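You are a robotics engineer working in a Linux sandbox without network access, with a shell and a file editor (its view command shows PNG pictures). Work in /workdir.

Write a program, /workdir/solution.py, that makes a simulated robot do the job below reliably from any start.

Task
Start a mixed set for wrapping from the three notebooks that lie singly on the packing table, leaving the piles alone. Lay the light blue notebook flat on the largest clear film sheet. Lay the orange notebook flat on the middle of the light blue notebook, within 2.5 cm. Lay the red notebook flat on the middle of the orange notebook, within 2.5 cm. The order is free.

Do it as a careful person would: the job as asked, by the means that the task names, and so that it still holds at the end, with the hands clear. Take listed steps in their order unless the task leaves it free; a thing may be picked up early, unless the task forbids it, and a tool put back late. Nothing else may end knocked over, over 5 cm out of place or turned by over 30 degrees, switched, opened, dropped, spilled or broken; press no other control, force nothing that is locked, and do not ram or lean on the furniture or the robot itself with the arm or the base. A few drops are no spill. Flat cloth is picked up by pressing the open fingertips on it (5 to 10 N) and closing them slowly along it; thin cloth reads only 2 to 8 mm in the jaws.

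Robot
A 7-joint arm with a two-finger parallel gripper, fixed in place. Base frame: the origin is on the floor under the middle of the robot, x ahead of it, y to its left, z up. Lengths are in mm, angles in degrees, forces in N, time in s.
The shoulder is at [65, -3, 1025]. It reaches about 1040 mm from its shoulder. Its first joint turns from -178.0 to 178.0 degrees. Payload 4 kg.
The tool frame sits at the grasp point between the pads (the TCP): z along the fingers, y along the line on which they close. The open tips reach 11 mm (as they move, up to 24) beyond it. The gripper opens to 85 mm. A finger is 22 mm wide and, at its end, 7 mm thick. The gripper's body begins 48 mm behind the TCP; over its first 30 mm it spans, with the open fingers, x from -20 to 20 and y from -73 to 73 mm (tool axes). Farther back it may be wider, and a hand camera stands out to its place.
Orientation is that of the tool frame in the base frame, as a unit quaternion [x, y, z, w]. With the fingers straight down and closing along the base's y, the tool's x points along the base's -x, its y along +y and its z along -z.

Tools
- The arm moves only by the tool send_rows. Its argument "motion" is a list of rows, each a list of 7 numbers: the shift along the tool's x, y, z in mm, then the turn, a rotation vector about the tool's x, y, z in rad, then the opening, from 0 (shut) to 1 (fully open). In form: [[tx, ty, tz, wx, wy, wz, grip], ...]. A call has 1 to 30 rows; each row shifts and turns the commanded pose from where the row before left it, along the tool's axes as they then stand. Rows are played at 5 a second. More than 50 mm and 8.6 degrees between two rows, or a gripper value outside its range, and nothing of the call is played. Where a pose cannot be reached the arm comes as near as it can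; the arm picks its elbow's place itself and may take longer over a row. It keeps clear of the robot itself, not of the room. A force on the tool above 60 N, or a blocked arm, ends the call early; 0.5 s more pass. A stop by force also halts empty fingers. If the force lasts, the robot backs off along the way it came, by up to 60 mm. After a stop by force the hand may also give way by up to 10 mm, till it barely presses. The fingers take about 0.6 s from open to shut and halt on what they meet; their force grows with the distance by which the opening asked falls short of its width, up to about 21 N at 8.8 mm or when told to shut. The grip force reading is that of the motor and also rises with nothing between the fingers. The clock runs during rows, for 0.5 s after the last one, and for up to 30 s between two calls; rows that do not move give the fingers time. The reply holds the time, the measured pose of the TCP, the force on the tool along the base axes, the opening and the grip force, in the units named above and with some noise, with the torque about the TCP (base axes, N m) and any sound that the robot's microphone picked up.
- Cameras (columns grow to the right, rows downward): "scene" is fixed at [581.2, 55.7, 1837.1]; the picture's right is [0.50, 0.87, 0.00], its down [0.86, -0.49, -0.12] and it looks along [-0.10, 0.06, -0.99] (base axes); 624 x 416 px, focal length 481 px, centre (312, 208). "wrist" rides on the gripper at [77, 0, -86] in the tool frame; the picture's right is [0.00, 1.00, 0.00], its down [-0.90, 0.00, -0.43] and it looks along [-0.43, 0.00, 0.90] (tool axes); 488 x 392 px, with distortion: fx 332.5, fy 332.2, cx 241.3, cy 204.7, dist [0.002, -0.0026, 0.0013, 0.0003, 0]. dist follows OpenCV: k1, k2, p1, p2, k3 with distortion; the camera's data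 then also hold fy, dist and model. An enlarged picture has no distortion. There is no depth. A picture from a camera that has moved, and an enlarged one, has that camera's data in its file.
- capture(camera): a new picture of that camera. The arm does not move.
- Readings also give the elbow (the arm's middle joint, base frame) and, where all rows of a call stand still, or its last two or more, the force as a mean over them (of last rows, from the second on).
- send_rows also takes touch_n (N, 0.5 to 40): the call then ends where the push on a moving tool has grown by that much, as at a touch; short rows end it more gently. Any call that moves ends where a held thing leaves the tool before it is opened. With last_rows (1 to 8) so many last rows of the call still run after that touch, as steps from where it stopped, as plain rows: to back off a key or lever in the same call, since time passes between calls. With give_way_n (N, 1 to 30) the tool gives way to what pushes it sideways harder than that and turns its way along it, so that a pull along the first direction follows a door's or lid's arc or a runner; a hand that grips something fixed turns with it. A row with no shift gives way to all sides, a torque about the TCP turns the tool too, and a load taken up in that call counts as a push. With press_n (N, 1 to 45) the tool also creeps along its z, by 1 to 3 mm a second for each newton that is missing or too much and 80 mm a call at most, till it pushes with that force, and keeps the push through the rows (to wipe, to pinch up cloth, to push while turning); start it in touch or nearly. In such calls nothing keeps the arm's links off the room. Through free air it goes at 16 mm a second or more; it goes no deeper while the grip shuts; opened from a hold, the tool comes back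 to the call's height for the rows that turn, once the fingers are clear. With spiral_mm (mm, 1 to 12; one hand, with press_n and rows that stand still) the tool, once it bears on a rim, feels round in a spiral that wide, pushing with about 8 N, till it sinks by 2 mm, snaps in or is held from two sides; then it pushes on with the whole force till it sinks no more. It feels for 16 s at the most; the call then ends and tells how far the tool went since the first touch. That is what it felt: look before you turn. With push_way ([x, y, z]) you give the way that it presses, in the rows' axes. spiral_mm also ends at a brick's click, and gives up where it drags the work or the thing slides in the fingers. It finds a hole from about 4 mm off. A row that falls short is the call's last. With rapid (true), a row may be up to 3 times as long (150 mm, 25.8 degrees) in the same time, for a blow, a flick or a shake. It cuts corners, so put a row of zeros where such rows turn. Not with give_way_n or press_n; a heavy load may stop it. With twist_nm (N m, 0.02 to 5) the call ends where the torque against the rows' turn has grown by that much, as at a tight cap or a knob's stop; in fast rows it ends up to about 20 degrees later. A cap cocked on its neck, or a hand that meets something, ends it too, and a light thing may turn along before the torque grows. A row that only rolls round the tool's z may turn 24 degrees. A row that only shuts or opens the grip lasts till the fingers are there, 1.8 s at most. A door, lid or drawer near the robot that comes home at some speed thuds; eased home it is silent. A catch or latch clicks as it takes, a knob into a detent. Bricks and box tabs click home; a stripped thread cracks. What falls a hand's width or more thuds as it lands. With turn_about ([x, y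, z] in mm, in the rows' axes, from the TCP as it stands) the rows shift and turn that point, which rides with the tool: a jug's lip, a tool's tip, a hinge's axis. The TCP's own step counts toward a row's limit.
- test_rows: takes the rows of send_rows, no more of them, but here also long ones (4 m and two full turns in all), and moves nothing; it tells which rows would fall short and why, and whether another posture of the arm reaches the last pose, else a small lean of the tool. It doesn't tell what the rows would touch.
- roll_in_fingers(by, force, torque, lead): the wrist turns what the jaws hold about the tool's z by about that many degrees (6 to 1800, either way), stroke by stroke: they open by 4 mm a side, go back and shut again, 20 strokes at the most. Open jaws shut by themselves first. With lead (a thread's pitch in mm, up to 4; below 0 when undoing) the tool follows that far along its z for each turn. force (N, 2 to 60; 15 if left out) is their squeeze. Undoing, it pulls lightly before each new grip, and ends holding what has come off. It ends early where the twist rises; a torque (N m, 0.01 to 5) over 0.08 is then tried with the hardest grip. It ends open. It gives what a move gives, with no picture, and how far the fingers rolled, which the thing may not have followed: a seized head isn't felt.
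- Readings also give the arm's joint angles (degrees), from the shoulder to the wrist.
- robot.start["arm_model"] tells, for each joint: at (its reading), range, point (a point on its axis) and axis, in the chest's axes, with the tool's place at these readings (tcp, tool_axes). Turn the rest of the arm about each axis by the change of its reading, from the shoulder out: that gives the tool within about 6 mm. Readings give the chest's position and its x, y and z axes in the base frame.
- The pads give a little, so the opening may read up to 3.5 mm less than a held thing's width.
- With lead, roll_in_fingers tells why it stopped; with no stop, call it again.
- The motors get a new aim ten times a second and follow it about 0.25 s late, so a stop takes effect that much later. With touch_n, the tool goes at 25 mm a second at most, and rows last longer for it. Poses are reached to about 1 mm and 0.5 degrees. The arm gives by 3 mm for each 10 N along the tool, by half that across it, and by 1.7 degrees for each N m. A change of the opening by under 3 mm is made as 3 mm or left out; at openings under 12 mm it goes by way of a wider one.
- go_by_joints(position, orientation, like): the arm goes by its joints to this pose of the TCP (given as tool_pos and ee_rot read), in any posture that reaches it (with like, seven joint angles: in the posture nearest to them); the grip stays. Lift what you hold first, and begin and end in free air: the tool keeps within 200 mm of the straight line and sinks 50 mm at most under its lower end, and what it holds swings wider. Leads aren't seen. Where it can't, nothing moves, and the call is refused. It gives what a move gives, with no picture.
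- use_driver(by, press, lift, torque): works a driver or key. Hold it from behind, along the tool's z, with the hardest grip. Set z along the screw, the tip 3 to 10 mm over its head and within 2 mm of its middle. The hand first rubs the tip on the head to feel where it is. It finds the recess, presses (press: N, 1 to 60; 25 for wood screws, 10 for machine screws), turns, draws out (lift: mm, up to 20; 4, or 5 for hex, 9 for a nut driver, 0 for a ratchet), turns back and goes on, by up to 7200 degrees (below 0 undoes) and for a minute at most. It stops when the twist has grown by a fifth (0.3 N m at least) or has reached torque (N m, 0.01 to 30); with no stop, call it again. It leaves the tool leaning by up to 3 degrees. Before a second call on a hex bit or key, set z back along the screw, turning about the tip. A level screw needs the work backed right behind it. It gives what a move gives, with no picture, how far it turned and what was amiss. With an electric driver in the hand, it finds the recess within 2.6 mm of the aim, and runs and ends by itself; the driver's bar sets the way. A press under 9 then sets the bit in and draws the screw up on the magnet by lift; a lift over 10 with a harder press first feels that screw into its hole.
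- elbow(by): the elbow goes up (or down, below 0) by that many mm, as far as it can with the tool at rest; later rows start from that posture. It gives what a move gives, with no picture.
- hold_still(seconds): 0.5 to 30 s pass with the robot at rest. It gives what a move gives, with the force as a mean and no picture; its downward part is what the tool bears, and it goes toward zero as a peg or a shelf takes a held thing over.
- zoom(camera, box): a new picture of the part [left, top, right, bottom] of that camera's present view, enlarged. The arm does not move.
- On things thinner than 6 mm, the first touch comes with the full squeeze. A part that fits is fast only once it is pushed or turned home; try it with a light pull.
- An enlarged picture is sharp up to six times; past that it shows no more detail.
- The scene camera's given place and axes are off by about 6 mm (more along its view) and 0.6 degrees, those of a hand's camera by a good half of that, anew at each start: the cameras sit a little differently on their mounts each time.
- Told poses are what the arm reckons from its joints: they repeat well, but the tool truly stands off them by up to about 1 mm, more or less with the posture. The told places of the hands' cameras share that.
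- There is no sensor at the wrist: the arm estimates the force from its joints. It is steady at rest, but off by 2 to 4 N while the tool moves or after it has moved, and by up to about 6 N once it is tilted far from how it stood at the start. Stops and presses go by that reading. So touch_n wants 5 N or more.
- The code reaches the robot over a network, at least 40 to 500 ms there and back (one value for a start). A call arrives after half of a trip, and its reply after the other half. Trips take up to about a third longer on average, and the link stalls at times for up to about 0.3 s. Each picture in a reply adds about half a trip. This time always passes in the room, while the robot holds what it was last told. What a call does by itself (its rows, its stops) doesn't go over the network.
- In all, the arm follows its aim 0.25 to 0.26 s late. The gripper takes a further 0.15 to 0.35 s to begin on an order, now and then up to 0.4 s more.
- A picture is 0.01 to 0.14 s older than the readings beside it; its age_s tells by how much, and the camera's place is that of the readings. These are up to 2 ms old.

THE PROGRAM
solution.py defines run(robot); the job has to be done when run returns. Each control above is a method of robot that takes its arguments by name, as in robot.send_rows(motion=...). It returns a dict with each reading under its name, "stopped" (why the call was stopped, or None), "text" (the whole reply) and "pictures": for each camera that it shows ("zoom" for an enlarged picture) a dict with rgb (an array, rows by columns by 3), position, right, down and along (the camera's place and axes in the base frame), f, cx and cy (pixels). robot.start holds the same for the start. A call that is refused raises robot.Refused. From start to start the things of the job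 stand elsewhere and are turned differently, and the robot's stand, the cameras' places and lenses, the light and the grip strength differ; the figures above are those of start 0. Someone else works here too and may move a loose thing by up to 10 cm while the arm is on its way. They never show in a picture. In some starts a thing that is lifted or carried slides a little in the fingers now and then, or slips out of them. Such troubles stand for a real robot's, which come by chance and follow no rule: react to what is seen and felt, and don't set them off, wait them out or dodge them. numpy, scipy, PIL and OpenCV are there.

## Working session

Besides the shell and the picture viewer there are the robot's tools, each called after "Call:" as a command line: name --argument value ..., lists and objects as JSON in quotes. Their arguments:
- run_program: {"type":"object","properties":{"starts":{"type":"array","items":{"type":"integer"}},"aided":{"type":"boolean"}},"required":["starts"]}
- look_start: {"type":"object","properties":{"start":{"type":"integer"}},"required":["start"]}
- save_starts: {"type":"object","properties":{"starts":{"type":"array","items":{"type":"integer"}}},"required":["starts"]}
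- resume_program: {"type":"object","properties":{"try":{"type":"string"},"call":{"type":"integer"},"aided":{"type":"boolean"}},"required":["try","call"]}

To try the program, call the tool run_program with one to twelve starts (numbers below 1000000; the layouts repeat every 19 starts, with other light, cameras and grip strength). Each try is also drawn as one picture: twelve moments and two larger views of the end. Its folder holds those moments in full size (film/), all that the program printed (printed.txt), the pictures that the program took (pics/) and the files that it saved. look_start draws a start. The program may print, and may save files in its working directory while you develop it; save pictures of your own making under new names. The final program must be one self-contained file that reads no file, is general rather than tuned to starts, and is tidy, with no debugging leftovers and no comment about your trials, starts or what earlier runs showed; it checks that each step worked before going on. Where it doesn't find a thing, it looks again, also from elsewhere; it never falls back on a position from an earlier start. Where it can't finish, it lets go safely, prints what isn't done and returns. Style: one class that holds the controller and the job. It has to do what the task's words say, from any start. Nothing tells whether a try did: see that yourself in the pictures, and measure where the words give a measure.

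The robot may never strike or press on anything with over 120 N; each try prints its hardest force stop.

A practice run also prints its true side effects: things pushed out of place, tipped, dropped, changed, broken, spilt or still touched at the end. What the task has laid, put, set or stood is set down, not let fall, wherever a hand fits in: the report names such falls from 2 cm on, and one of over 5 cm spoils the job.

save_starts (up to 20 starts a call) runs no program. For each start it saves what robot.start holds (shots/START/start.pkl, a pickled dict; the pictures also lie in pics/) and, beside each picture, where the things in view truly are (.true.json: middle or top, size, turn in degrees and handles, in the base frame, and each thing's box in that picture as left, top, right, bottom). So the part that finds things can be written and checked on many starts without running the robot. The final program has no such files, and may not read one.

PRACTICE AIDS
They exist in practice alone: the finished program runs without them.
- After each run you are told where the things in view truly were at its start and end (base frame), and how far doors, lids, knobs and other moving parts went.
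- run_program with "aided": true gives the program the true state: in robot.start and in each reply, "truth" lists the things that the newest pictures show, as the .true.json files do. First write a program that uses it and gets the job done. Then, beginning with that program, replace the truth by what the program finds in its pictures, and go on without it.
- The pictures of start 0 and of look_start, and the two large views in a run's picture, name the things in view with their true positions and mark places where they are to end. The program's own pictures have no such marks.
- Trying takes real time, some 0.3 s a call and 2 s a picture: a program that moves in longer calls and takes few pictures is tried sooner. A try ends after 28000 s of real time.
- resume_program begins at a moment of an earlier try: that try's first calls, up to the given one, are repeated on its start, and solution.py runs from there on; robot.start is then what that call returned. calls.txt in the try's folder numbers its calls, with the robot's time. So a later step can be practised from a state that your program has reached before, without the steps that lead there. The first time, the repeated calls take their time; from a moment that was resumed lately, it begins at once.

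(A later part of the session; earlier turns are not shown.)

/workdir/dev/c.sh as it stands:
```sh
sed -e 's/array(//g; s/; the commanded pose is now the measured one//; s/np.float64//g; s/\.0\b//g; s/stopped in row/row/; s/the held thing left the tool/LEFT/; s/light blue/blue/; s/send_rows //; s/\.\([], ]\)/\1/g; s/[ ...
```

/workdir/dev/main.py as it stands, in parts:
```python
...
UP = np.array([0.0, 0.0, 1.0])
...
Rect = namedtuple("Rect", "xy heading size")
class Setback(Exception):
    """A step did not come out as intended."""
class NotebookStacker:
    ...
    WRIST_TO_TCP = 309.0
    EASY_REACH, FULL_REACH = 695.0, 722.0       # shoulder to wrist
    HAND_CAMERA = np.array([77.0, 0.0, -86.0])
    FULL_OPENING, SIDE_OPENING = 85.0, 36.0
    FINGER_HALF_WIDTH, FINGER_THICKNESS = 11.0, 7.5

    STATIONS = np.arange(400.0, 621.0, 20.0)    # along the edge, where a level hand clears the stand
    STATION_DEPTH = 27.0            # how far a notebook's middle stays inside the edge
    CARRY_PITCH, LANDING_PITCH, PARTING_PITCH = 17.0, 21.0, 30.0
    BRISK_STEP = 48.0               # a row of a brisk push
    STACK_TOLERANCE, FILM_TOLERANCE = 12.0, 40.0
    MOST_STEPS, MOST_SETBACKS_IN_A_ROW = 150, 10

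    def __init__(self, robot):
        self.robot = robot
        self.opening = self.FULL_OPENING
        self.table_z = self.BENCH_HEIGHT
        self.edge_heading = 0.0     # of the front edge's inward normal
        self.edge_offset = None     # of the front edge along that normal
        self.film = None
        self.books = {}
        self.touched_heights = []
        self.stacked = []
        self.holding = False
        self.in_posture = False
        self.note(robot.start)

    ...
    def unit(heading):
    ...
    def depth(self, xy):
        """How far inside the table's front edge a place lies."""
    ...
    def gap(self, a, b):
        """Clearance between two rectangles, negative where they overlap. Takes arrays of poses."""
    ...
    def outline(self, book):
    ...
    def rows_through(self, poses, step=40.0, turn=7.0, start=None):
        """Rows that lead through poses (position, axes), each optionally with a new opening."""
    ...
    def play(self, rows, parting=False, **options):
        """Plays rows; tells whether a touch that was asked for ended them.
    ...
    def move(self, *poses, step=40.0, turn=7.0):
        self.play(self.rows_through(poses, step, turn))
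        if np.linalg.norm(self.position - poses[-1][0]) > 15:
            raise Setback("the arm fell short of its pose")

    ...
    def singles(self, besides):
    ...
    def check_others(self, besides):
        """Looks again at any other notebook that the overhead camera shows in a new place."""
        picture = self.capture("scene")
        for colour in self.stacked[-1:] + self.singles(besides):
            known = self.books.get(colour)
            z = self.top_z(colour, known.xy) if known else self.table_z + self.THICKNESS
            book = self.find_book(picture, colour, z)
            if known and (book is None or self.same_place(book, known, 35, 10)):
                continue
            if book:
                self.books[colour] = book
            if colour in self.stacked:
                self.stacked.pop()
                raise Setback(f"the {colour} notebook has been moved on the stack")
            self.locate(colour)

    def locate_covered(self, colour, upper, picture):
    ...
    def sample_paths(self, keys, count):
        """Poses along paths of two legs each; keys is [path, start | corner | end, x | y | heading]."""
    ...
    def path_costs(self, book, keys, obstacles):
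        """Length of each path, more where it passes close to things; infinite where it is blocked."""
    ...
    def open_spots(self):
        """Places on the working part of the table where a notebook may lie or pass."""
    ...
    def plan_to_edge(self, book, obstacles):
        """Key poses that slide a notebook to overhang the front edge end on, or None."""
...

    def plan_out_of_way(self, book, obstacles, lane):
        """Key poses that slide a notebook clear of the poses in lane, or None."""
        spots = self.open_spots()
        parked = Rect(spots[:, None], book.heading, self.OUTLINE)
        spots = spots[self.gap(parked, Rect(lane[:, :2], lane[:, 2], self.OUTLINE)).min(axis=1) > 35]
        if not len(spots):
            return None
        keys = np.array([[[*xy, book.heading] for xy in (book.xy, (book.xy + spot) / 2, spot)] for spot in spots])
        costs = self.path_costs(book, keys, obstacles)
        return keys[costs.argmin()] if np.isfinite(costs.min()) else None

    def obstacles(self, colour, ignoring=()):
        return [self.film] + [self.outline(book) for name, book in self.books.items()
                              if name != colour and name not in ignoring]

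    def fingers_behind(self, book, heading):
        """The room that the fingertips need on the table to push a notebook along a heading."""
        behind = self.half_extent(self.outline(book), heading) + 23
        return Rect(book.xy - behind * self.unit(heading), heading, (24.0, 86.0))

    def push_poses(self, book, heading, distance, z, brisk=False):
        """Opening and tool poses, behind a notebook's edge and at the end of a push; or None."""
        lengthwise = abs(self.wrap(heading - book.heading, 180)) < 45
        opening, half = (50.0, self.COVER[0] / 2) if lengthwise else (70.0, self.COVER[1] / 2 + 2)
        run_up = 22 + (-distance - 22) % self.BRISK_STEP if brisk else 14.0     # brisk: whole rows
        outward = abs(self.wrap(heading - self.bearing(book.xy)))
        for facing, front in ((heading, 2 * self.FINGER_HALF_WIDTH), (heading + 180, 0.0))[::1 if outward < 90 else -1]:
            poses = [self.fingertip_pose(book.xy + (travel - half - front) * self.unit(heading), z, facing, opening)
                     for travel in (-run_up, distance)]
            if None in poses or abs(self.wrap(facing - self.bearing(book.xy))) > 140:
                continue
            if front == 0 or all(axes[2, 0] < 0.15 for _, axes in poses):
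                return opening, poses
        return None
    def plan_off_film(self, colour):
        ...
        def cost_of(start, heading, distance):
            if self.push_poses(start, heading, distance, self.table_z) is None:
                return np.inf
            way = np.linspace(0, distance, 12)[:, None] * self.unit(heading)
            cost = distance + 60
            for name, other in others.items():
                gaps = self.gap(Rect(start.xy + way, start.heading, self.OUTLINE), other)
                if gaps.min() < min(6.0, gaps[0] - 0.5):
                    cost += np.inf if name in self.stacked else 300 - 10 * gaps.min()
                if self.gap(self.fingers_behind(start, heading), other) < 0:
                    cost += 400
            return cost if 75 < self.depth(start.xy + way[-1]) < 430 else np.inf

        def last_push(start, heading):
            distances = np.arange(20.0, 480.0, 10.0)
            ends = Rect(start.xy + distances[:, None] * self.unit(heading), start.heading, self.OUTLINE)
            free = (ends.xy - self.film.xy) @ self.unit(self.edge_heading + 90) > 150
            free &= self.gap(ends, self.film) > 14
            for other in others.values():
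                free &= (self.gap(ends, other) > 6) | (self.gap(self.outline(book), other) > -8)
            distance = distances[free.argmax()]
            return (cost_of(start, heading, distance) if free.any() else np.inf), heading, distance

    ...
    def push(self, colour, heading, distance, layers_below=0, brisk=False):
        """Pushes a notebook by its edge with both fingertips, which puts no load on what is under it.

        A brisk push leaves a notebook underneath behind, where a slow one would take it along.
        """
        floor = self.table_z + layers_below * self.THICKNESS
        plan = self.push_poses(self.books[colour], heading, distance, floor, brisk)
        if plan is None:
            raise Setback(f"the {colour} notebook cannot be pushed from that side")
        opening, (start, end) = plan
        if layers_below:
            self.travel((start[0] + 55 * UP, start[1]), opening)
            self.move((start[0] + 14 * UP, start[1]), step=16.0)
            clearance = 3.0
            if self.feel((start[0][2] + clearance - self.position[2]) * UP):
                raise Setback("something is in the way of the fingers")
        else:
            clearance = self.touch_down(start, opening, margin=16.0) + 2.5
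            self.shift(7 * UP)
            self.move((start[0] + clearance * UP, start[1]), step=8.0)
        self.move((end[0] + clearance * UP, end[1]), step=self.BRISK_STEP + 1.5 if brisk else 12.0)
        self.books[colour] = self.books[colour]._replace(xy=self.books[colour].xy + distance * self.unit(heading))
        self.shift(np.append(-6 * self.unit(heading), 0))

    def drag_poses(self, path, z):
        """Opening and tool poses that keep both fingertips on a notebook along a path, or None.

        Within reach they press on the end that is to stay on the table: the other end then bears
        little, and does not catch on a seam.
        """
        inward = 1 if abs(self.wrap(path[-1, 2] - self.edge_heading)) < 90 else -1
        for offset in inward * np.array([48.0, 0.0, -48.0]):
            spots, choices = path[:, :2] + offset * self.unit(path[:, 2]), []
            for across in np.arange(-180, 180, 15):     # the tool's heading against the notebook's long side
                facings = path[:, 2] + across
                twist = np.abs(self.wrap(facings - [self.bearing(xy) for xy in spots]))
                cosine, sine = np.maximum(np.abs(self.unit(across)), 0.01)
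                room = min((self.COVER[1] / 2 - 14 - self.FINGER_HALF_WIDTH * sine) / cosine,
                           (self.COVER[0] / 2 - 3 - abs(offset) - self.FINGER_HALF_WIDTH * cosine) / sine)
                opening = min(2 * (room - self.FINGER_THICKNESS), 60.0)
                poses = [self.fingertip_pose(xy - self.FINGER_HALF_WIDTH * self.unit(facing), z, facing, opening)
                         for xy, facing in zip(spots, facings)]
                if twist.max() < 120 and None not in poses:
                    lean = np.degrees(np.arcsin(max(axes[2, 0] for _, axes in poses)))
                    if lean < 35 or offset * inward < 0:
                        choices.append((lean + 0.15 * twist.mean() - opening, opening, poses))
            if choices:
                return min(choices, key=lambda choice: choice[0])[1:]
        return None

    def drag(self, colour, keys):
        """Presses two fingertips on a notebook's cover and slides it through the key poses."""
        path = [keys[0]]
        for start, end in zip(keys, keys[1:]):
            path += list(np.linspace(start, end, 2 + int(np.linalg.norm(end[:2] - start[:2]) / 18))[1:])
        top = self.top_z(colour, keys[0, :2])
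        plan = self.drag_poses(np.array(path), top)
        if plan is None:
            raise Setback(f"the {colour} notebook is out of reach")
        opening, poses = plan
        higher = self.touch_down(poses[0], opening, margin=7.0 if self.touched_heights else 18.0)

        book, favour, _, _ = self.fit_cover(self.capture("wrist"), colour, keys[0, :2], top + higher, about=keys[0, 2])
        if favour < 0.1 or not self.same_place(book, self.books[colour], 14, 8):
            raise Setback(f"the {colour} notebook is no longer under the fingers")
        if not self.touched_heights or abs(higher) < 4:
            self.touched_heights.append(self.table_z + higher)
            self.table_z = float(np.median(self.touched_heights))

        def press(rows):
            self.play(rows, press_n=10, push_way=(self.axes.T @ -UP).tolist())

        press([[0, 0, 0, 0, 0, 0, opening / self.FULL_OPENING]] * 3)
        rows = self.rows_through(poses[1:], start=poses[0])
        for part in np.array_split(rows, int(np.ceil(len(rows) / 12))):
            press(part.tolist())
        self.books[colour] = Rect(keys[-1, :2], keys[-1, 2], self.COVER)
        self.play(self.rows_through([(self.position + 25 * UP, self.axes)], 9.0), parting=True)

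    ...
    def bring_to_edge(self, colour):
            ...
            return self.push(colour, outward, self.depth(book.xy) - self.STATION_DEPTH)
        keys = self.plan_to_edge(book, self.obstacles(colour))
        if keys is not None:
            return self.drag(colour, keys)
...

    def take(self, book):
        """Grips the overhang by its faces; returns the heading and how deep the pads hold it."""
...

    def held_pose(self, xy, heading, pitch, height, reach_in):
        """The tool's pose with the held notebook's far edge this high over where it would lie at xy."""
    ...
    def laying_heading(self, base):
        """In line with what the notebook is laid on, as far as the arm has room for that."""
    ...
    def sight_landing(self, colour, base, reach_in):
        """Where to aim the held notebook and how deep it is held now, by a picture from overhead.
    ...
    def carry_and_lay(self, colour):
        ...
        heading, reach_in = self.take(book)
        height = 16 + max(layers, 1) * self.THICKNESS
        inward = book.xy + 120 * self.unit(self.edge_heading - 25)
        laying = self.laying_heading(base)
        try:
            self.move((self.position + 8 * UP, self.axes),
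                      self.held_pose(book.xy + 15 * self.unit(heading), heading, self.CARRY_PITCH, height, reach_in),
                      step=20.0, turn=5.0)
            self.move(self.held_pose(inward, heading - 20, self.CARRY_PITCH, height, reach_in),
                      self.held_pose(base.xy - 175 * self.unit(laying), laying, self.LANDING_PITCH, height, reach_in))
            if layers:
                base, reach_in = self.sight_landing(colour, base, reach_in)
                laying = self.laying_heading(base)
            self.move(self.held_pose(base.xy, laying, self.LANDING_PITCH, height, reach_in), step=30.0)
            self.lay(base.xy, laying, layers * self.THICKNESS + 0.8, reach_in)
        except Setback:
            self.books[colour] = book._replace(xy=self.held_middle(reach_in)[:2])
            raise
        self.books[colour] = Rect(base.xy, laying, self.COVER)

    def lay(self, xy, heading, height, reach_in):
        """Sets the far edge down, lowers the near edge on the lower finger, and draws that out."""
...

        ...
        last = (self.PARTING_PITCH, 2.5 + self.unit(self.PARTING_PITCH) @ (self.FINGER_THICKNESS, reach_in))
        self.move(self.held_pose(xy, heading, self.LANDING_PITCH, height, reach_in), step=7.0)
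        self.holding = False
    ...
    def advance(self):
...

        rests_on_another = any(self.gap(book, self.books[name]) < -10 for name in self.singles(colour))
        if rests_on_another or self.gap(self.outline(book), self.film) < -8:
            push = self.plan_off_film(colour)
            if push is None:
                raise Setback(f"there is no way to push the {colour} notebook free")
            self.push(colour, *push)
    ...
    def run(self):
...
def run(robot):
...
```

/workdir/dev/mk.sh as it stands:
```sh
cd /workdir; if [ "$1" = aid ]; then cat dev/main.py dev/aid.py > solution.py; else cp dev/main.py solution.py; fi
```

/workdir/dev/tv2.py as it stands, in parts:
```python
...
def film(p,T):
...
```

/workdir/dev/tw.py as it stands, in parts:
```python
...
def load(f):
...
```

```bash
cd /workdir && python - <<'EOF'
s=open('dev/main.py').read()
def rep(a,b,n=1):
    global s
    assert s.count(a)==n,(a,s.count(a))
    s=s.replace(a,b)
def between(a,b,new):
    global s
    i=s.index(a); j=s.index(b,i)
    s=s[:i]+new+s[j:]
between('    def plan_out_of_way(','    def obstacles(','''    def plan_out_of_way(self, book, obstacles, lane):
        """Key poses that slide a notebook clear of the poses in lane, or None."""
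        spots = self.open_spots()
        parked = Rect(spots[:, None], book.heading, self.OUTLINE)
        clear = spots[self.gap(parked, Rect(lane[:, :2], lane[:, 2], self.OUTLINE)).min(axis=1) > 35]
        near = spots[np.linalg.norm(spots - book.xy, axis=1) < 200]
        keys = np.array([[[*xy, book.heading] for xy in (book.xy, corner, spot)]
                         for spot in clear for corner in [(book.xy + spot) / 2, *near]]).reshape(-1, 3, 3)
        costs = self.path_costs(book, keys, obstacles)
        return keys[costs.argmin()] if np.isfinite(costs).any() else None

    def first_slide(self, colour, movable, lane=None):
        """The notebook to slide, and its key poses, so that this one gets to the edge or out of a lane.

        That is another one of the movable notebooks where it blocks the way. None if nothing helps.
        """
        book = self.books[colour]
        for ignoring in [[]] + [[name] for name in movable] + [movable] * (len(movable) > 1):
            obstacles = self.obstacles(colour, ignoring)
            keys = self.plan_to_edge(book, obstacles) if lane is None else self.plan_out_of_way(book, obstacles, lane)
            if keys is None:
                continue
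            if not ignoring:
                return colour, keys
            way = self.sample_paths(keys[None], 20)[0]
            for name in ignoring:
                if self.gap(Rect(way[:, :2], way[:, 2], self.OUTLINE), self.outline(self.books[name])).min() < 12:
                    slide = self.first_slide(name, [other for other in movable if other != name], way)
                    if slide is not None:
                        return slide
        return None

''')
between('        keys = self.plan_to_edge(book, self.obstacles(colour))','    def take(','''        slide = self.first_slide(colour, self.singles(colour))
        if slide is None:
            raise Setback(f"there is no free way to the table's edge for the {colour} notebook")
        self.drag(*slide)
        if slide[0] != colour:
            self.locate(slide[0])

''')
rep('''            raise Setback(f"the {colour} notebook is no longer under the fingers")''','''            self.locate(colour)
            raise Setback(f"the {colour} notebook was no longer under the fingers")''')
rep("        height = 16 + max(layers, 1) * self.THICKNESS\n","        height = self.LANDING_HEIGHT + layers * self.THICKNESS\n")
rep("heading, self.CARRY_PITCH, height, reach_in),\n                      step=20.0","heading, *self.CARRYING, reach_in),\n                      step=20.0")
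rep("heading - 20, self.CARRY_PITCH, height, reach_in)","heading - 20, *self.CARRYING, reach_in)")
rep("    CARRY_PITCH, LANDING_PITCH, PARTING_PITCH = 17.0, 21.0, 30.0\n","    CARRYING = (17.5, 20.0)         # pitch, and height of the far edge: just over the other notebooks\n    LANDING_PITCH, LANDING_HEIGHT, PARTING_PITCH = 21.0, 13.0, 30.0\n")
open('dev/main.py','w').write(s)
EOF
cat > dev/ps.py <<'EOF'
import sys,json,time,io,contextlib,numpy as np
sys.path.insert(0,'dev'); from main import *
from multiprocessing import Pool
np.set_printoptions(precision=0,suppress=True,linewidth=200)
class R:
    start={'tool_pos':[0,0,0],'ee_rot':[0,1,0,0]}
    class Refused(Exception): pass
class Sim(NotebookStacker):
    def __init__(s,film,books,rng,slip):
        super().__init__(R); s.film=film; s.books=books; s.edge_offset=film.xy[0]-240.7; s.ev=[]; s.rng=rng; s.slip=slip; s.warn=[]
    def withdraw(s): pass
    def locate_film(s): pass
    def check_others(s,c): pass
    def locate(s,c): return s.books[c],None
    def locate_covered(s,c,u,p): return s.books[c]
    def drag(s,c,keys):
        path=[keys[0]]
        for a,b in zip(keys,keys[1:]): path+=list(np.linspace(a,b,2+int(np.linalg.norm(b[:2]-a[:2])/18))[1:])
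        if s.drag_poses(np.array(path),767) is None: s.ev.append(('unreach',c,keys.round().tolist())); raise Setback('reach')
        s.ev.append(('drag',c,keys.round().astype(int).tolist())); s.books[c]=Rect(keys[-1,:2]+s.rng.normal(0,2,2),keys[-1,2]+s.rng.normal(0,1),s.COVER)
    def push(s,c,h,d,l=0,brisk=False):
        b=s.books[c]
        if s.push_poses(b,h,d,760+7*l,brisk) is None: s.ev.append(('unreach push',c)); raise Setback('reach')
        s.ev.append(('push',c,round(h),round(d)))
        for n,o in s.books.items():
            if n!=c and not brisk:
                if s.gap(s.fingers_behind(b,h),o)<-2: s.warn.append('fingers on '+n)
                g=s.gap(Rect(b.xy+np.linspace(0,d,20)[:,None]*s.unit(h),b.heading,s.COVER),o)
                if g.min()<min(-3,g[0]-1): s.warn.append('bump '+n)
        s.books[c]=b._replace(xy=b.xy+d*s.unit(h)+s.rng.normal(0,2,2))
    def carry_and_lay(s,c):
        b=s.books[c]; base=s.books[s.stacked[-1]] if s.stacked else s.film; h=s.laying_heading(base)
        if s.rng.random()<s.slip:
            P=np.array([[*b.xy,0],[*(b.xy+120*s.unit(-25)),-20],[*(base.xy-175*s.unit(h)),h],[*base.xy,h]]); t=s.rng.uniform(.3,3)
            p=np.array([np.interp(t,range(4),P[:,k]) for k in range(3)]); p[:2]+=s.rng.uniform(10,50)*s.unit(p[2])+s.rng.normal(0,10,2)
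            s.books[c]=Rect(p[:2],p[2]+s.rng.normal(0,8),s.COVER); s.ev.append(('slip',c,p.round().tolist())); raise Setback('slip')
        s.ev.append(('lay',c)); s.books[c]=Rect(base.xy,h,s.COVER)
def layout(i):
    T={t['name']:t for t in json.load(open(f'shots/{i}/pics/000_scene.true.json'))['things']}
    return Rect(np.array(T['wrapping film']['centre'][:2],float),99.,(420.,345.)),{c:Rect(np.array(T[c+' notebook']['centre'][:2],float),T[c+' notebook']['yaw']+90.,(146.,89.)) for c in Sim.ORDER}
def one(seed):
    rng=np.random.default_rng(seed); film,books=layout(seed%19); g=NotebookStacker(R); g.edge_offset=film.xy[0]-240.7
    for c in books: books[c]=books[c]._replace(xy=books[c].xy+rng.normal(0,3,2))
    if seed>=19:
        c=rng.choice(Sim.ORDER)
        for _ in range(100):
            n=books[c]._replace(xy=books[c].xy+rng.uniform(40,100)*g.unit(rng.uniform(0,360)))
            if g.depth(n.xy)>60 and all(g.gap(n,o)>5 for k,o in books.items() if k!=c) and (g.gap(n,film)>0 or rng.random()<.3): books[c]=n; break
    init={c:(b.xy.round(),round(b.heading)) for c,b in books.items()}
    s=Sim(film,books,rng,0.3 if seed>=19 else 0); o=io.StringIO(); t=time.time()
    with contextlib.redirect_stdout(o): s.run()
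    return seed,len(s.stacked)==3,s.ev,s.warn,init,o.getvalue().splitlines()[-2:],time.time()-t,film.xy
if __name__=='__main__':
    a,b=int(sys.argv[1]),int(sys.argv[2])
    with Pool() as p: res=p.map(one,range(a,b),1)
    print('ok',sum(r[1] for r in res),'of',len(res),'max steps',max(len(r[2]) for r in res),'max t',round(max(r[6] for r in res)),'warn',sum(bool(r[3]) for r in res))
    n=0
    for r in res:
        if (not r[1] or r[3] or len(r[2])>30) and n<int(sys.argv[3]): n+=1; print(r[0],r[1],r[3],r[7],r[4],list(dict.fromkeys(map(str,r[2])))[-3:],r[5][0][:60] if not r[1] else '')
EOF
nproc; time python dev/ps.py 0 190 14
```

```text
2
ok 190 of 190 max steps 18 max t 4 warn 4
23 True ['fingers on orange'] [ 675. -208.] {'light blue': (array([733., 276.]), 10), 'orange': (array([584.,  66.]), 0), 'red': (array([517., 386.]), 0)} ["('lay', 'orange')", "('push', 'red', 180, 62)", "('lay', 'red')"] 
33 True ['fingers on orange'] [ 625. -208.] {'light blue': (array([603., 135.]), 25), 'orange': (array([443., 285.]), 0), 'red': (array([529., 726.]), 0)} ["('lay', 'orange')", "('drag', 'red', [[529, 726, 0], [470, 673, 0], [411, 620, 0]])", "('lay', 'red')"] 
43 True ['fingers on orange'] [ 625. -258.] {'light blue': (array([493., 129.]), 189), 'orange': (array([670., 236.]), 0), 'red': (array([632., 434.]), 0)} ["('lay', 'orange')", "('drag', 'red', [[632, 434, 0], [522, 447, 0], [411, 460, 0]])", "('lay', 'red')"] 
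46 True ['fingers on orange'] [ 675. -158.] {'light blue': (array([576., 201.]), -23), 'orange': (array([689., 351.]), 0), 'red': (array([650., 459.]), 0)} ["('lay', 'orange')", "('drag', 'red', [[650, 459, 0], [556, 460, 0], [461, 460, 0]])", "('lay', 'red')"] 
real	3m13.320s
user	6m18.406s
sys	0m3.306s
```

```bash
cd /workdir && cat > /tmp/t.py <<'EOF'
import sys; sys.path.insert(0,'dev'); from ps import *
for sd in (23,33,43,46):
    r=one(sd); print(sd,r[7]); 
    for e in r[2][:9]: print('   ',e)
EOF
python /tmp/t.py
```

```text
23 [ 675. -208.]
    ('drag', 'light blue', [[733, 276, 10], [674, 510, 5], [461, 520, 0]])
    ('slip', 'light blue', [623.0, 179.0, -52.0])
    ('push', 'light blue', 124, 40)
    ('drag', 'light blue', [[600, 213, -56], [764, 390, -42], [461, 620, 0]])
    ('slip', 'light blue', [679.0, -155.0, -81.0])
    ('drag', 'light blue', [[679, -155, -81], [675, -208, -81]])
    ('drag', 'red', [[517, 386, 0], [521, 463, 0], [524, 540, 0]])
    ('drag', 'orange', [[584, 66, 0], [523, 233, 0], [461, 400, 0]])
    ('lay', 'orange')
33 [ 625. -208.]
    ('drag', 'light blue', [[603, 135, 25], [654, 390, 6], [411, 460, 0]])
    ('slip', 'light blue', [551.0, 290.0, -34.0])
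    ('push', 'light blue', -32, 80)
    ('drag', 'light blue', [[619, 246, -32], [654, 360, -24], [411, 460, 0]])
    ('slip', 'light blue', [610.0, -202.0, -81.0])
    ('drag', 'orange', [[443, 285, 0], [427, 343, 0], [411, 400, 0]])
    ('slip', 'orange', [563.0, 316.0, -24.0])
    ('drag', 'orange', [[563, 316, -32], [487, 388, -16], [411, 460, 0]])
    ('lay', 'orange')
43 [ 625. -258.]
    ('drag', 'light blue', [[493, 129, 189], [452, 265, 184], [411, 400, 180]])
    ('slip', 'light blue', [551.0, 312.0, -23.0])
    ('push', 'light blue', 162, 30)
    ('drag', 'light blue', [[522, 321, -18], [474, 300, -14], [411, 400, 0]])
    ('lay', 'light blue')
    ('drag', 'orange', [[670, 236, 0], [474, 300, 0], [411, 400, 0]])
    ('lay', 'orange')
    ('drag', 'red', [[632, 434, 0], [522, 447, 0], [411, 460, 0]])
    ('lay', 'red')
46 [ 675. -158.]
    ('drag', 'light blue', [[576, 201, -23], [524, 240, -17], [461, 400, 0]])
    ('slip', 'light blue', [568.0, 366.0, -12.0])
    ('push', 'light blue', 159, 50)
    ('drag', 'light blue', [[521, 385, -21], [524, 330, 0], [461, 400, 0]])
    ('lay', 'light blue')
    ('drag', 'orange', [[689, 351, 0], [524, 300, 0], [461, 400, 0]])
    ('lay', 'orange')
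    ('drag', 'red', [[650, 459, 0], [556, 460, 0], [461, 460, 0]])
    ('lay', 'red')
```

```bash
cd /workdir && python - <<'EOF'
s=open('dev/main.py').read()
def rep(a,b,n=1):
    global s
    assert s.count(a)==n,(a,s.count(a))
    s=s.replace(a,b)
rep('''                if self.gap(self.fingers_behind(start, heading), other) < 0:
                    cost += 400
''','''                if self.gap(self.fingers_behind(start, heading), other) < 0 and gaps[0] > -20:
                    cost = np.inf
''')
open('dev/main.py','w').write(s)
EOF
cat > dev/tweak2.py <<'EOF'

def TWEAK(s):
    f=s.carry_and_lay; drops=DROPS
    def g(c):
        if not drops.get(c): return f(c)
        on,off,h=drops[c].pop(0); book=s.books[c]; hd,r=s.take(book)
        xy=(s.film if on=='film' else s.books[on]).xy+off
        s.move((s.position+8*UP,s.axes),s.held_pose(book.xy+15*s.unit(hd),hd,*s.CARRYING,r),step=20.,turn=5.)
        s.move(s.held_pose(xy,h,*s.CARRYING,r)); s.holding=False; s.opening=30.
        s.play(s.rows_through([(s.position-50*s.axes[:,2],s.axes)],25.),parting=True)
        s.books[c]=book._replace(xy=xy); raise Setback('forced drop')
    s.carry_and_lay=g
EOF
sh dev/mk.sh aid; cat dev/tweak2.py >> solution.py; echo "DROPS={'light blue':[('orange',(-50,25),-30),('orange',(5,5),-25)],'orange':[('film',(-40,215),-75)],'red':[('orange',(-20,150),-81)]}" >> solution.py; for s in 3 46 52; do echo == $s; sh dev/c.sh runs/023_start$s/log.txt | grep -v -E "locate_(edge|film)| lay |touch_down" | awk '/STOP|FAILED/{print p2; print p1; print; n=3; next} n>0{print; n--} {p2=p1;p1=$0}' | uniq; done
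```

```text
== 3
36 push blue 104 40
41 locate blue 510 81 104 504 79 763 14 0
51 STOP row 4: LEFT 524.3 67.2 788.8 45.6 -2.5 2.8 0.1
36 push blue 104 40
41 locate blue 510 81 104 504 79 763 14 0
52 drag FAILED Setbackrow 4: LEFT
57 locate blue 512 111 112 506 109 763 22 0
73 drag blue 512 111 112 487 255 146 462 400 180 46 759.2
76 locate blue 466 396 -2 464 391 763 88 0
73 drag blue 512 111 112 487 255 146 462 400 180 46 759.2
76 locate blue 466 396 -2 464 391 763 88 0
90 take FAILED Setbackthe grip missed the notebook
100 locate blue 527 373 -1 524 368 763 89 0
111 drag blue 527 373 -1 494 396 0 462 420 0 46 759.2
114 locate blue 463 421 0 461 416 763 90 0
== 46
102 locate orange 451 381 0 455 376 764 -90 0
110 take 0 36 7.3 98.3 83.9 14.2 104.2 85.2 75.1 -96.4
112 STOP row 11: LEFT 614.4 128.9 834.5 0 1.1 1.1 -0.4
119 locate orange 645 123 126 647 116 764 -144 0
128 push orange 126 40
132 locate orange 617 162 126 619 155 764 -144 0
== 52
49 locate blue 425 467 0 419 471 763 -91 0
59 take -0 29 7.3 102.9 84.5 17.2 87.4 75.3 75.2 -77.8
61 STOP row 6: LEFT 497.6 362.1 830.7 0 -0.1 1.7 -1
69 locate blue 591 407 161 586 413 763 -109 0
82 drag blue 591 407 161 503 436 171 416 464 180 46 759.6
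86 locate blue 418 465 0 412 469 763 -90 0
141 locate orange 419 405 0 413 410 764 -90 0
150 take 0 36 7.3 97.4 82.8 7.4 100.1 84.2 82.2 -92.1
152 STOP row 8: LEFT 528.4 233.8 830.9 0 -0.6 0.7 -0.2
160 locate orange 605 239 149 602 246 764 -121 0
174 drag orange 605 239 149 511 321 165 416 404 180 46 759.6
177 locate orange 419 403 1 414 407 764 -89 0
188 take 1 35 7.3 99.5 83.2 10 101.2 83.4 79.7 -93.2
189 STOP row 12: LEFT 573.6 109.9 833.1 0 -0.8 -1.1 -1.1
197 locate orange 615 79 128 614 85 764 -143 0
212 drag orange 615 79 128 480 304 167 416 404 180 46 759.6
216 locate orange 427 397 12 422 402 764 -79 0
302 locate red 408 619 4 403 623 764 -86 0
312 take 4 36 7.3 99.5 90.8 17.2 56 75.1 79.3 -54.5
314 STOP row 18: LEFT 597.6 38.6 844.4 0 -0.9 0.2 0
322 locate red 614 -31 100 614 -25 764 -170 0
322 locate_covered orange 619 -185 94 618 -180 771 -176 0
333 push red 370 90
```

Call:
run_program --starts '[44]' --aided true

```text
start 44: the program ran to its end; ended at 453 s after 248 calls; force stops 0; side effects: none; picture: runs/024_start44/film.png
truly, at the start (base frame, mm): light blue notebook middle [461.0, 360.0, 763.0], turned 20.0 degrees; wrapping film middle [625.0, -158.0, 760.0], its own corners [[422.0, 22.0, 760.0], [487.0, -392.0, 760.0], [828.0, -339.0, 760.0], [763.0, 76.0, 760.0]], 100% lying open; orange notebook middle [685.0, 273.0, 764.0], turned -90.0 degrees; red notebook middle [655.0, 607.0, 764.0], turned -90.0 degrees; cover of the light blue notebook middle [465.0, 361.0, 767.0], turned to -0.0 degrees (shut 0.0, open 170.0)
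truly, at the end (base frame, mm): light blue notebook middle [625.0, -163.0, 763.0], turned 8.0 degrees; wrapping film middle [623.0, -162.0, 760.0], its own corners [[418.0, 16.0, 760.0], [489.0, -398.0, 760.0], [829.0, -340.0, 760.0], [758.0, 74.0, 760.0]], 100% lying open; orange notebook middle [632.0, -164.0, 771.0], turned -172.0 degrees; red notebook middle [636.0, -170.0, 778.0], turned -172.0 degrees
truly, parts that move: cover of the light blue notebook turns from 0 (shut) to 170 (open) degrees: -0 at the start, -0 to -0 on the way, -0 at the end; tape roll turns from 0 (shut) to 360 (open) degrees: -0 at the start, -0 to -0 on the way, -0 at the end
setback: the notebook left the fingers
setback: forced drop
setback: forced drop
setback: forced drop
The notebooks are stacked on the film.
```

```bash
cd /workdir; sh dev/c.sh runs/024_start44/log.txt | grep -v -E "locate_(edge|film)| lay |take|in hand" | tail -n +4; awk '$2>74 && $2<101' runs/023_start3/calls.txt
```

```text
36 touch_down 759.5 lean 0 w 46
42 drag blue 467 364 110 509 360 127 416 460 180 46 759.5
46 locate blue 423 459 -1 421 454 763 90 0
58 STOP row 7: LEFT 588.2 327 826.2 0 0.1 -2.1 -1.2
68 locate blue 711 298 160 707 293 770 71 0
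75 touch_down 759.7 lean 23 w 50
82 push blue 160 180
86 locate blue 536 347 154 533 342 770 64 0
93 touch_down 766.5 lean 0 w 46
99 drag blue 536 347 154 476 403 167 416 460 180 46 759.5
103 locate blue 423 456 -2 422 449 763 88 0
124 locate orange 519 332 172 517 331 764 -97 0
127 locate blue 670 294 158 666 289 767 69 3
135 touch_down 761.3 lean 4 w 42
146 drag blue 670 294 158 719 420 164 416 480 180 42 760.4
149 locate blue 422 481 0 420 475 763 90 0
178 locate blue 631 -162 98 624 -164 764 9 0
185 locate orange 520 331 172 517 331 764 -97 0
192 touch_down 759.5 lean 0 w 46
199 drag orange 520 331 172 468 376 176 416 420 180 46 759.5
203 locate orange 417 421 0 415 420 764 -90 0
223 locate orange 586 68 105 585 67 764 -165 0
231 touch_down 760.4 lean 0 w 50
238 push orange 105 70
243 locate orange 568 138 105 567 137 764 -165 0
251 touch_down 759.2 lean 0 w 46
260 drag orange 568 138 105 492 269 142 416 400 180 46 759.5
263 locate orange 421 397 -1 419 397 764 -91 0
278 sight_landing 631 -162 33 -> 632 -162 33 624 -164 764 9 0
293 locate orange 633 -164 98 632 -164 771 -172 0
293 locate_covered blue 633 -164 98 624 -164 764 8 0
302 locate red 657 607 0 655 607 764 -90 0
310 touch_down 759.5 lean 34 w 25
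318 drag red 657 607 0 537 544 0 416 480 0 25 759.5
323 locate red 482 513 -1 479 512 764 -90 0
329 touch_down 759.5 lean 10 w 50
335 push red 180 66
338 locate red 417 512 0 415 511 764 -90 0
361 locate red 614 3 98 614 2 764 -171 0
361 locate_covered orange 631 -161 98 632 -164 771 -172 0
368 touch_down 760.4 lean 0 w 70
373 push red 368 90
376 locate red 705 15 98 704 14 764 -172 0
376 locate_covered orange 632 -161 97 632 -164 771 -172 0
384 touch_down 760.5 lean 0 w 50
390 push red 98 140
396 locate red 687 158 98 687 157 764 -172 0
404 touch_down 759.3 lean 0 w 46
414 drag red 687 158 98 552 309 139 416 460 180 46 759.5
418 locate red 425 467 176 424 467 764 -93 0
434 sight_landing 632 -161 27 -> 636 -165 27 632 -164 771 -172 0
449 locate red 636 -169 98 636 -170 778 -172 0
449 locate_covered orange 635 -162 98 632 -164 771 -172 0
449 locate_covered blue 635 -172 98 625 -163 763 8 0
45 75.8 s send_rows
46 76.0 s capture
47 80.4 s send_rows
48 82.0 s send_rows
49 84.7 s send_rows
50 86.4 s send_rows
51 88.1 s send_rows
52 89.6 s send_rows
53 90.8 s send_rows
54 92.2 s send_rows
55 93.6 s send_rows
56 97.4 s send_rows
57 97.6 s capture
58 99.6 s send_rows
59 99.8 s capture
```

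```bash
cd /workdir && python - <<'EOF'
s=open('dev/main.py').read()
def rep(a,b,n=1):
    global s
    assert s.count(a)==n,(a,s.count(a))
    s=s.replace(a,b)
def between(a,b,new):
    global s
    i=s.index(a); j=s.index(b,i)
    s=s[:i]+new+s[j:]
rep('''        rests_on_another = any(self.gap(book, self.books[name]) < -10 for name in self.singles(colour))
        if rests_on_another or self.gap(''','''        if self.gap(''')
rep('cannot be pushed from that side','cannot be pushed from that side')
rep('there is no way to push the {colour} notebook free','there is no way to push the {colour} notebook off the film')
rep('''            for other in others.values():
                free &= (self.gap(ends, other) > 6) | (self.gap(self.outline(book), other) > -8)
''','')
rep("return cost if 75 < self.depth(start.xy + way[-1]) < 430 else np.inf","return cost if 75 < self.depth(start.xy + way[-1]) < 385 else np.inf")
rep("if twist.max() < 120 and None not in poses:","if opening > 34 and twist.max() < 120 and None not in poses:")
rep("margin=7.0 if self.touched_heights else 18.0","margin=12.0 if self.touched_heights else 18.0")
rep('''            raise Setback("the arm fell short of its pose")''','''            self.in_posture = False
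            raise Setback("the arm fell short of its pose")''')
rep('''    CARRYING = (17.5, 20.0)         # pitch, and height of the far edge: just over the other notebooks
    LANDING_PITCH, LANDING_HEIGHT, PARTING_PITCH = 21.0, 13.0, 30.0
''','''    CARRY_PITCH, LANDING_PITCH, PARTING_PITCH = 18.0, 21.0, 30.0
    CARRY_GAP = 13.0                # under a carried notebook: a fall from there does no harm
''')
between("        height = self.LANDING_HEIGHT + layers","        except Setback:",'''        laying = self.laying_heading(base)

        def over(xy, facing, notebooks):
            height = self.CARRY_GAP + notebooks * self.THICKNESS
            return self.held_pose(xy, facing, self.CARRY_PITCH, height, reach_in)

        try:
            self.move((self.position + 8 * UP, self.axes), over(book.xy + 15 * self.unit(heading), heading, 1),
                      step=20.0, turn=5.0)
            self.move(over(book.xy + 120 * self.unit(self.edge_heading - 25), heading - 20, 1),
                      over(base.xy - 175 * self.unit(laying), laying, max(layers, 1)))
            if layers:
                base, reach_in = self.sight_landing(colour, base, reach_in)
                laying = self.laying_heading(base)
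            self.move(over(base.xy, laying, layers), step=30.0)
            self.lay(base.xy, laying, layers * self.THICKNESS + 0.8, reach_in)
''')
rep("self.LANDING_PITCH, height, reach_in), step=7.0)","self.LANDING_PITCH, height, reach_in), step=7.0, turn=1.2)")
open('dev/main.py','w').write(s)
t=open('dev/tweak2.py').read().replace("*s.CARRYING","18,20"); open('dev/tweak2.py','w').write(t)
EOF
cat > dev/tweak3.py <<'EOF'

def TWEAK(s):
    f=s.capture
    def g(c):
        p=f(c)
        if c=='scene': p['rgb']=np.full_like(p['rgb'],90)
        return p
    s.capture=g
EOF
python dev/ps.py 0 120 8; sh dev/mk.sh aid; cat dev/tweak3.py >> solution.py
```

```text
ok 120 of 120 max steps 18 max t 5 warn 0
```

Call:
run_program --starts '[55,66]' --aided true

```text
start 55: the program ran to its end; ended at 281 s after 184 calls; force stops 0; side effects: none; picture: runs/025_start55/film.png
truly, at the start (base frame, mm): light blue notebook middle [647.0, 157.0, 763.0], turned -88.0 degrees; wrapping film middle [675.0, -258.0, 760.0], its own corners [[472.0, -78.0, 760.0], [537.0, -493.0, 760.0], [878.0, -439.0, 760.0], [813.0, -24.0, 760.0]], 100% lying open; orange notebook middle [582.0, 309.0, 764.0], turned -90.0 degrees; red notebook middle [706.0, 430.0, 764.0], turned -90.0 degrees; cover of the light blue notebook middle [647.0, 153.0, 767.0], turned to -0.0 degrees (shut 0.0, open 170.0)
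truly, at the end (base frame, mm): wrapping film middle [675.0, -258.0, 760.0], its own corners [[471.0, -78.0, 760.0], [538.0, -493.0, 760.0], [878.0, -438.0, 760.0], [812.0, -23.0, 760.0]], 100% lying open; orange notebook middle [675.0, -250.0, 771.0], turned -171.0 degrees; red notebook middle [671.0, -252.0, 778.0], turned -169.0 degrees
truly, parts that move: cover of the light blue notebook turns from 0 (shut) to 170 (open) degrees: -0 at the start, -0 to -0 on the way, -0 at the end; tape roll turns from 0 (shut) to 360 (open) degrees: -0 at the start, -0 to -0 on the way, -0 at the end
setback: the notebook left the fingers
The notebooks are stacked on the film.

start 66: the program ran to its end; ended at 238 s after 150 calls; force stops 0; side effects: none; picture: runs/025_start66/film.png
truly, at the start (base frame, mm): light blue notebook middle [665.0, 62.0, 763.0], turned -113.0 degrees; wrapping film middle [725.0, -258.0, 760.0], its own corners [[522.0, -78.0, 760.0], [587.0, -493.0, 760.0], [928.0, -439.0, 760.0], [863.0, -24.0, 760.0]], 100% lying open; orange notebook middle [726.0, 214.0, 764.0], turned -90.0 degrees; red notebook middle [842.0, 328.0, 764.0], turned -90.0 degrees; cover of the light blue notebook middle [664.0, 59.0, 767.0], turned to -0.0 degrees (shut 0.0, open 170.0)
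truly, at the end (base frame, mm): wrapping film middle [725.0, -258.0, 760.0], its own corners [[522.0, -77.0, 760.0], [587.0, -492.0, 760.0], [928.0, -438.0, 760.0], [862.0, -24.0, 760.0]], 100% lying open; orange notebook middle [725.0, -255.0, 771.0], turned -171.0 degrees; red notebook middle [727.0, -262.0, 778.0], turned -172.0 degrees
truly, parts that move: cover of the light blue notebook turns from 0 (shut) to 170 (open) degrees: -0 at the start, -0 to -0 on the way, -0 at the end; tape roll turns from 0 (shut) to 360 (open) degrees: -0 at the start, -0 to -0 on the way, -0 at the end
The notebooks are stacked on the film.
```

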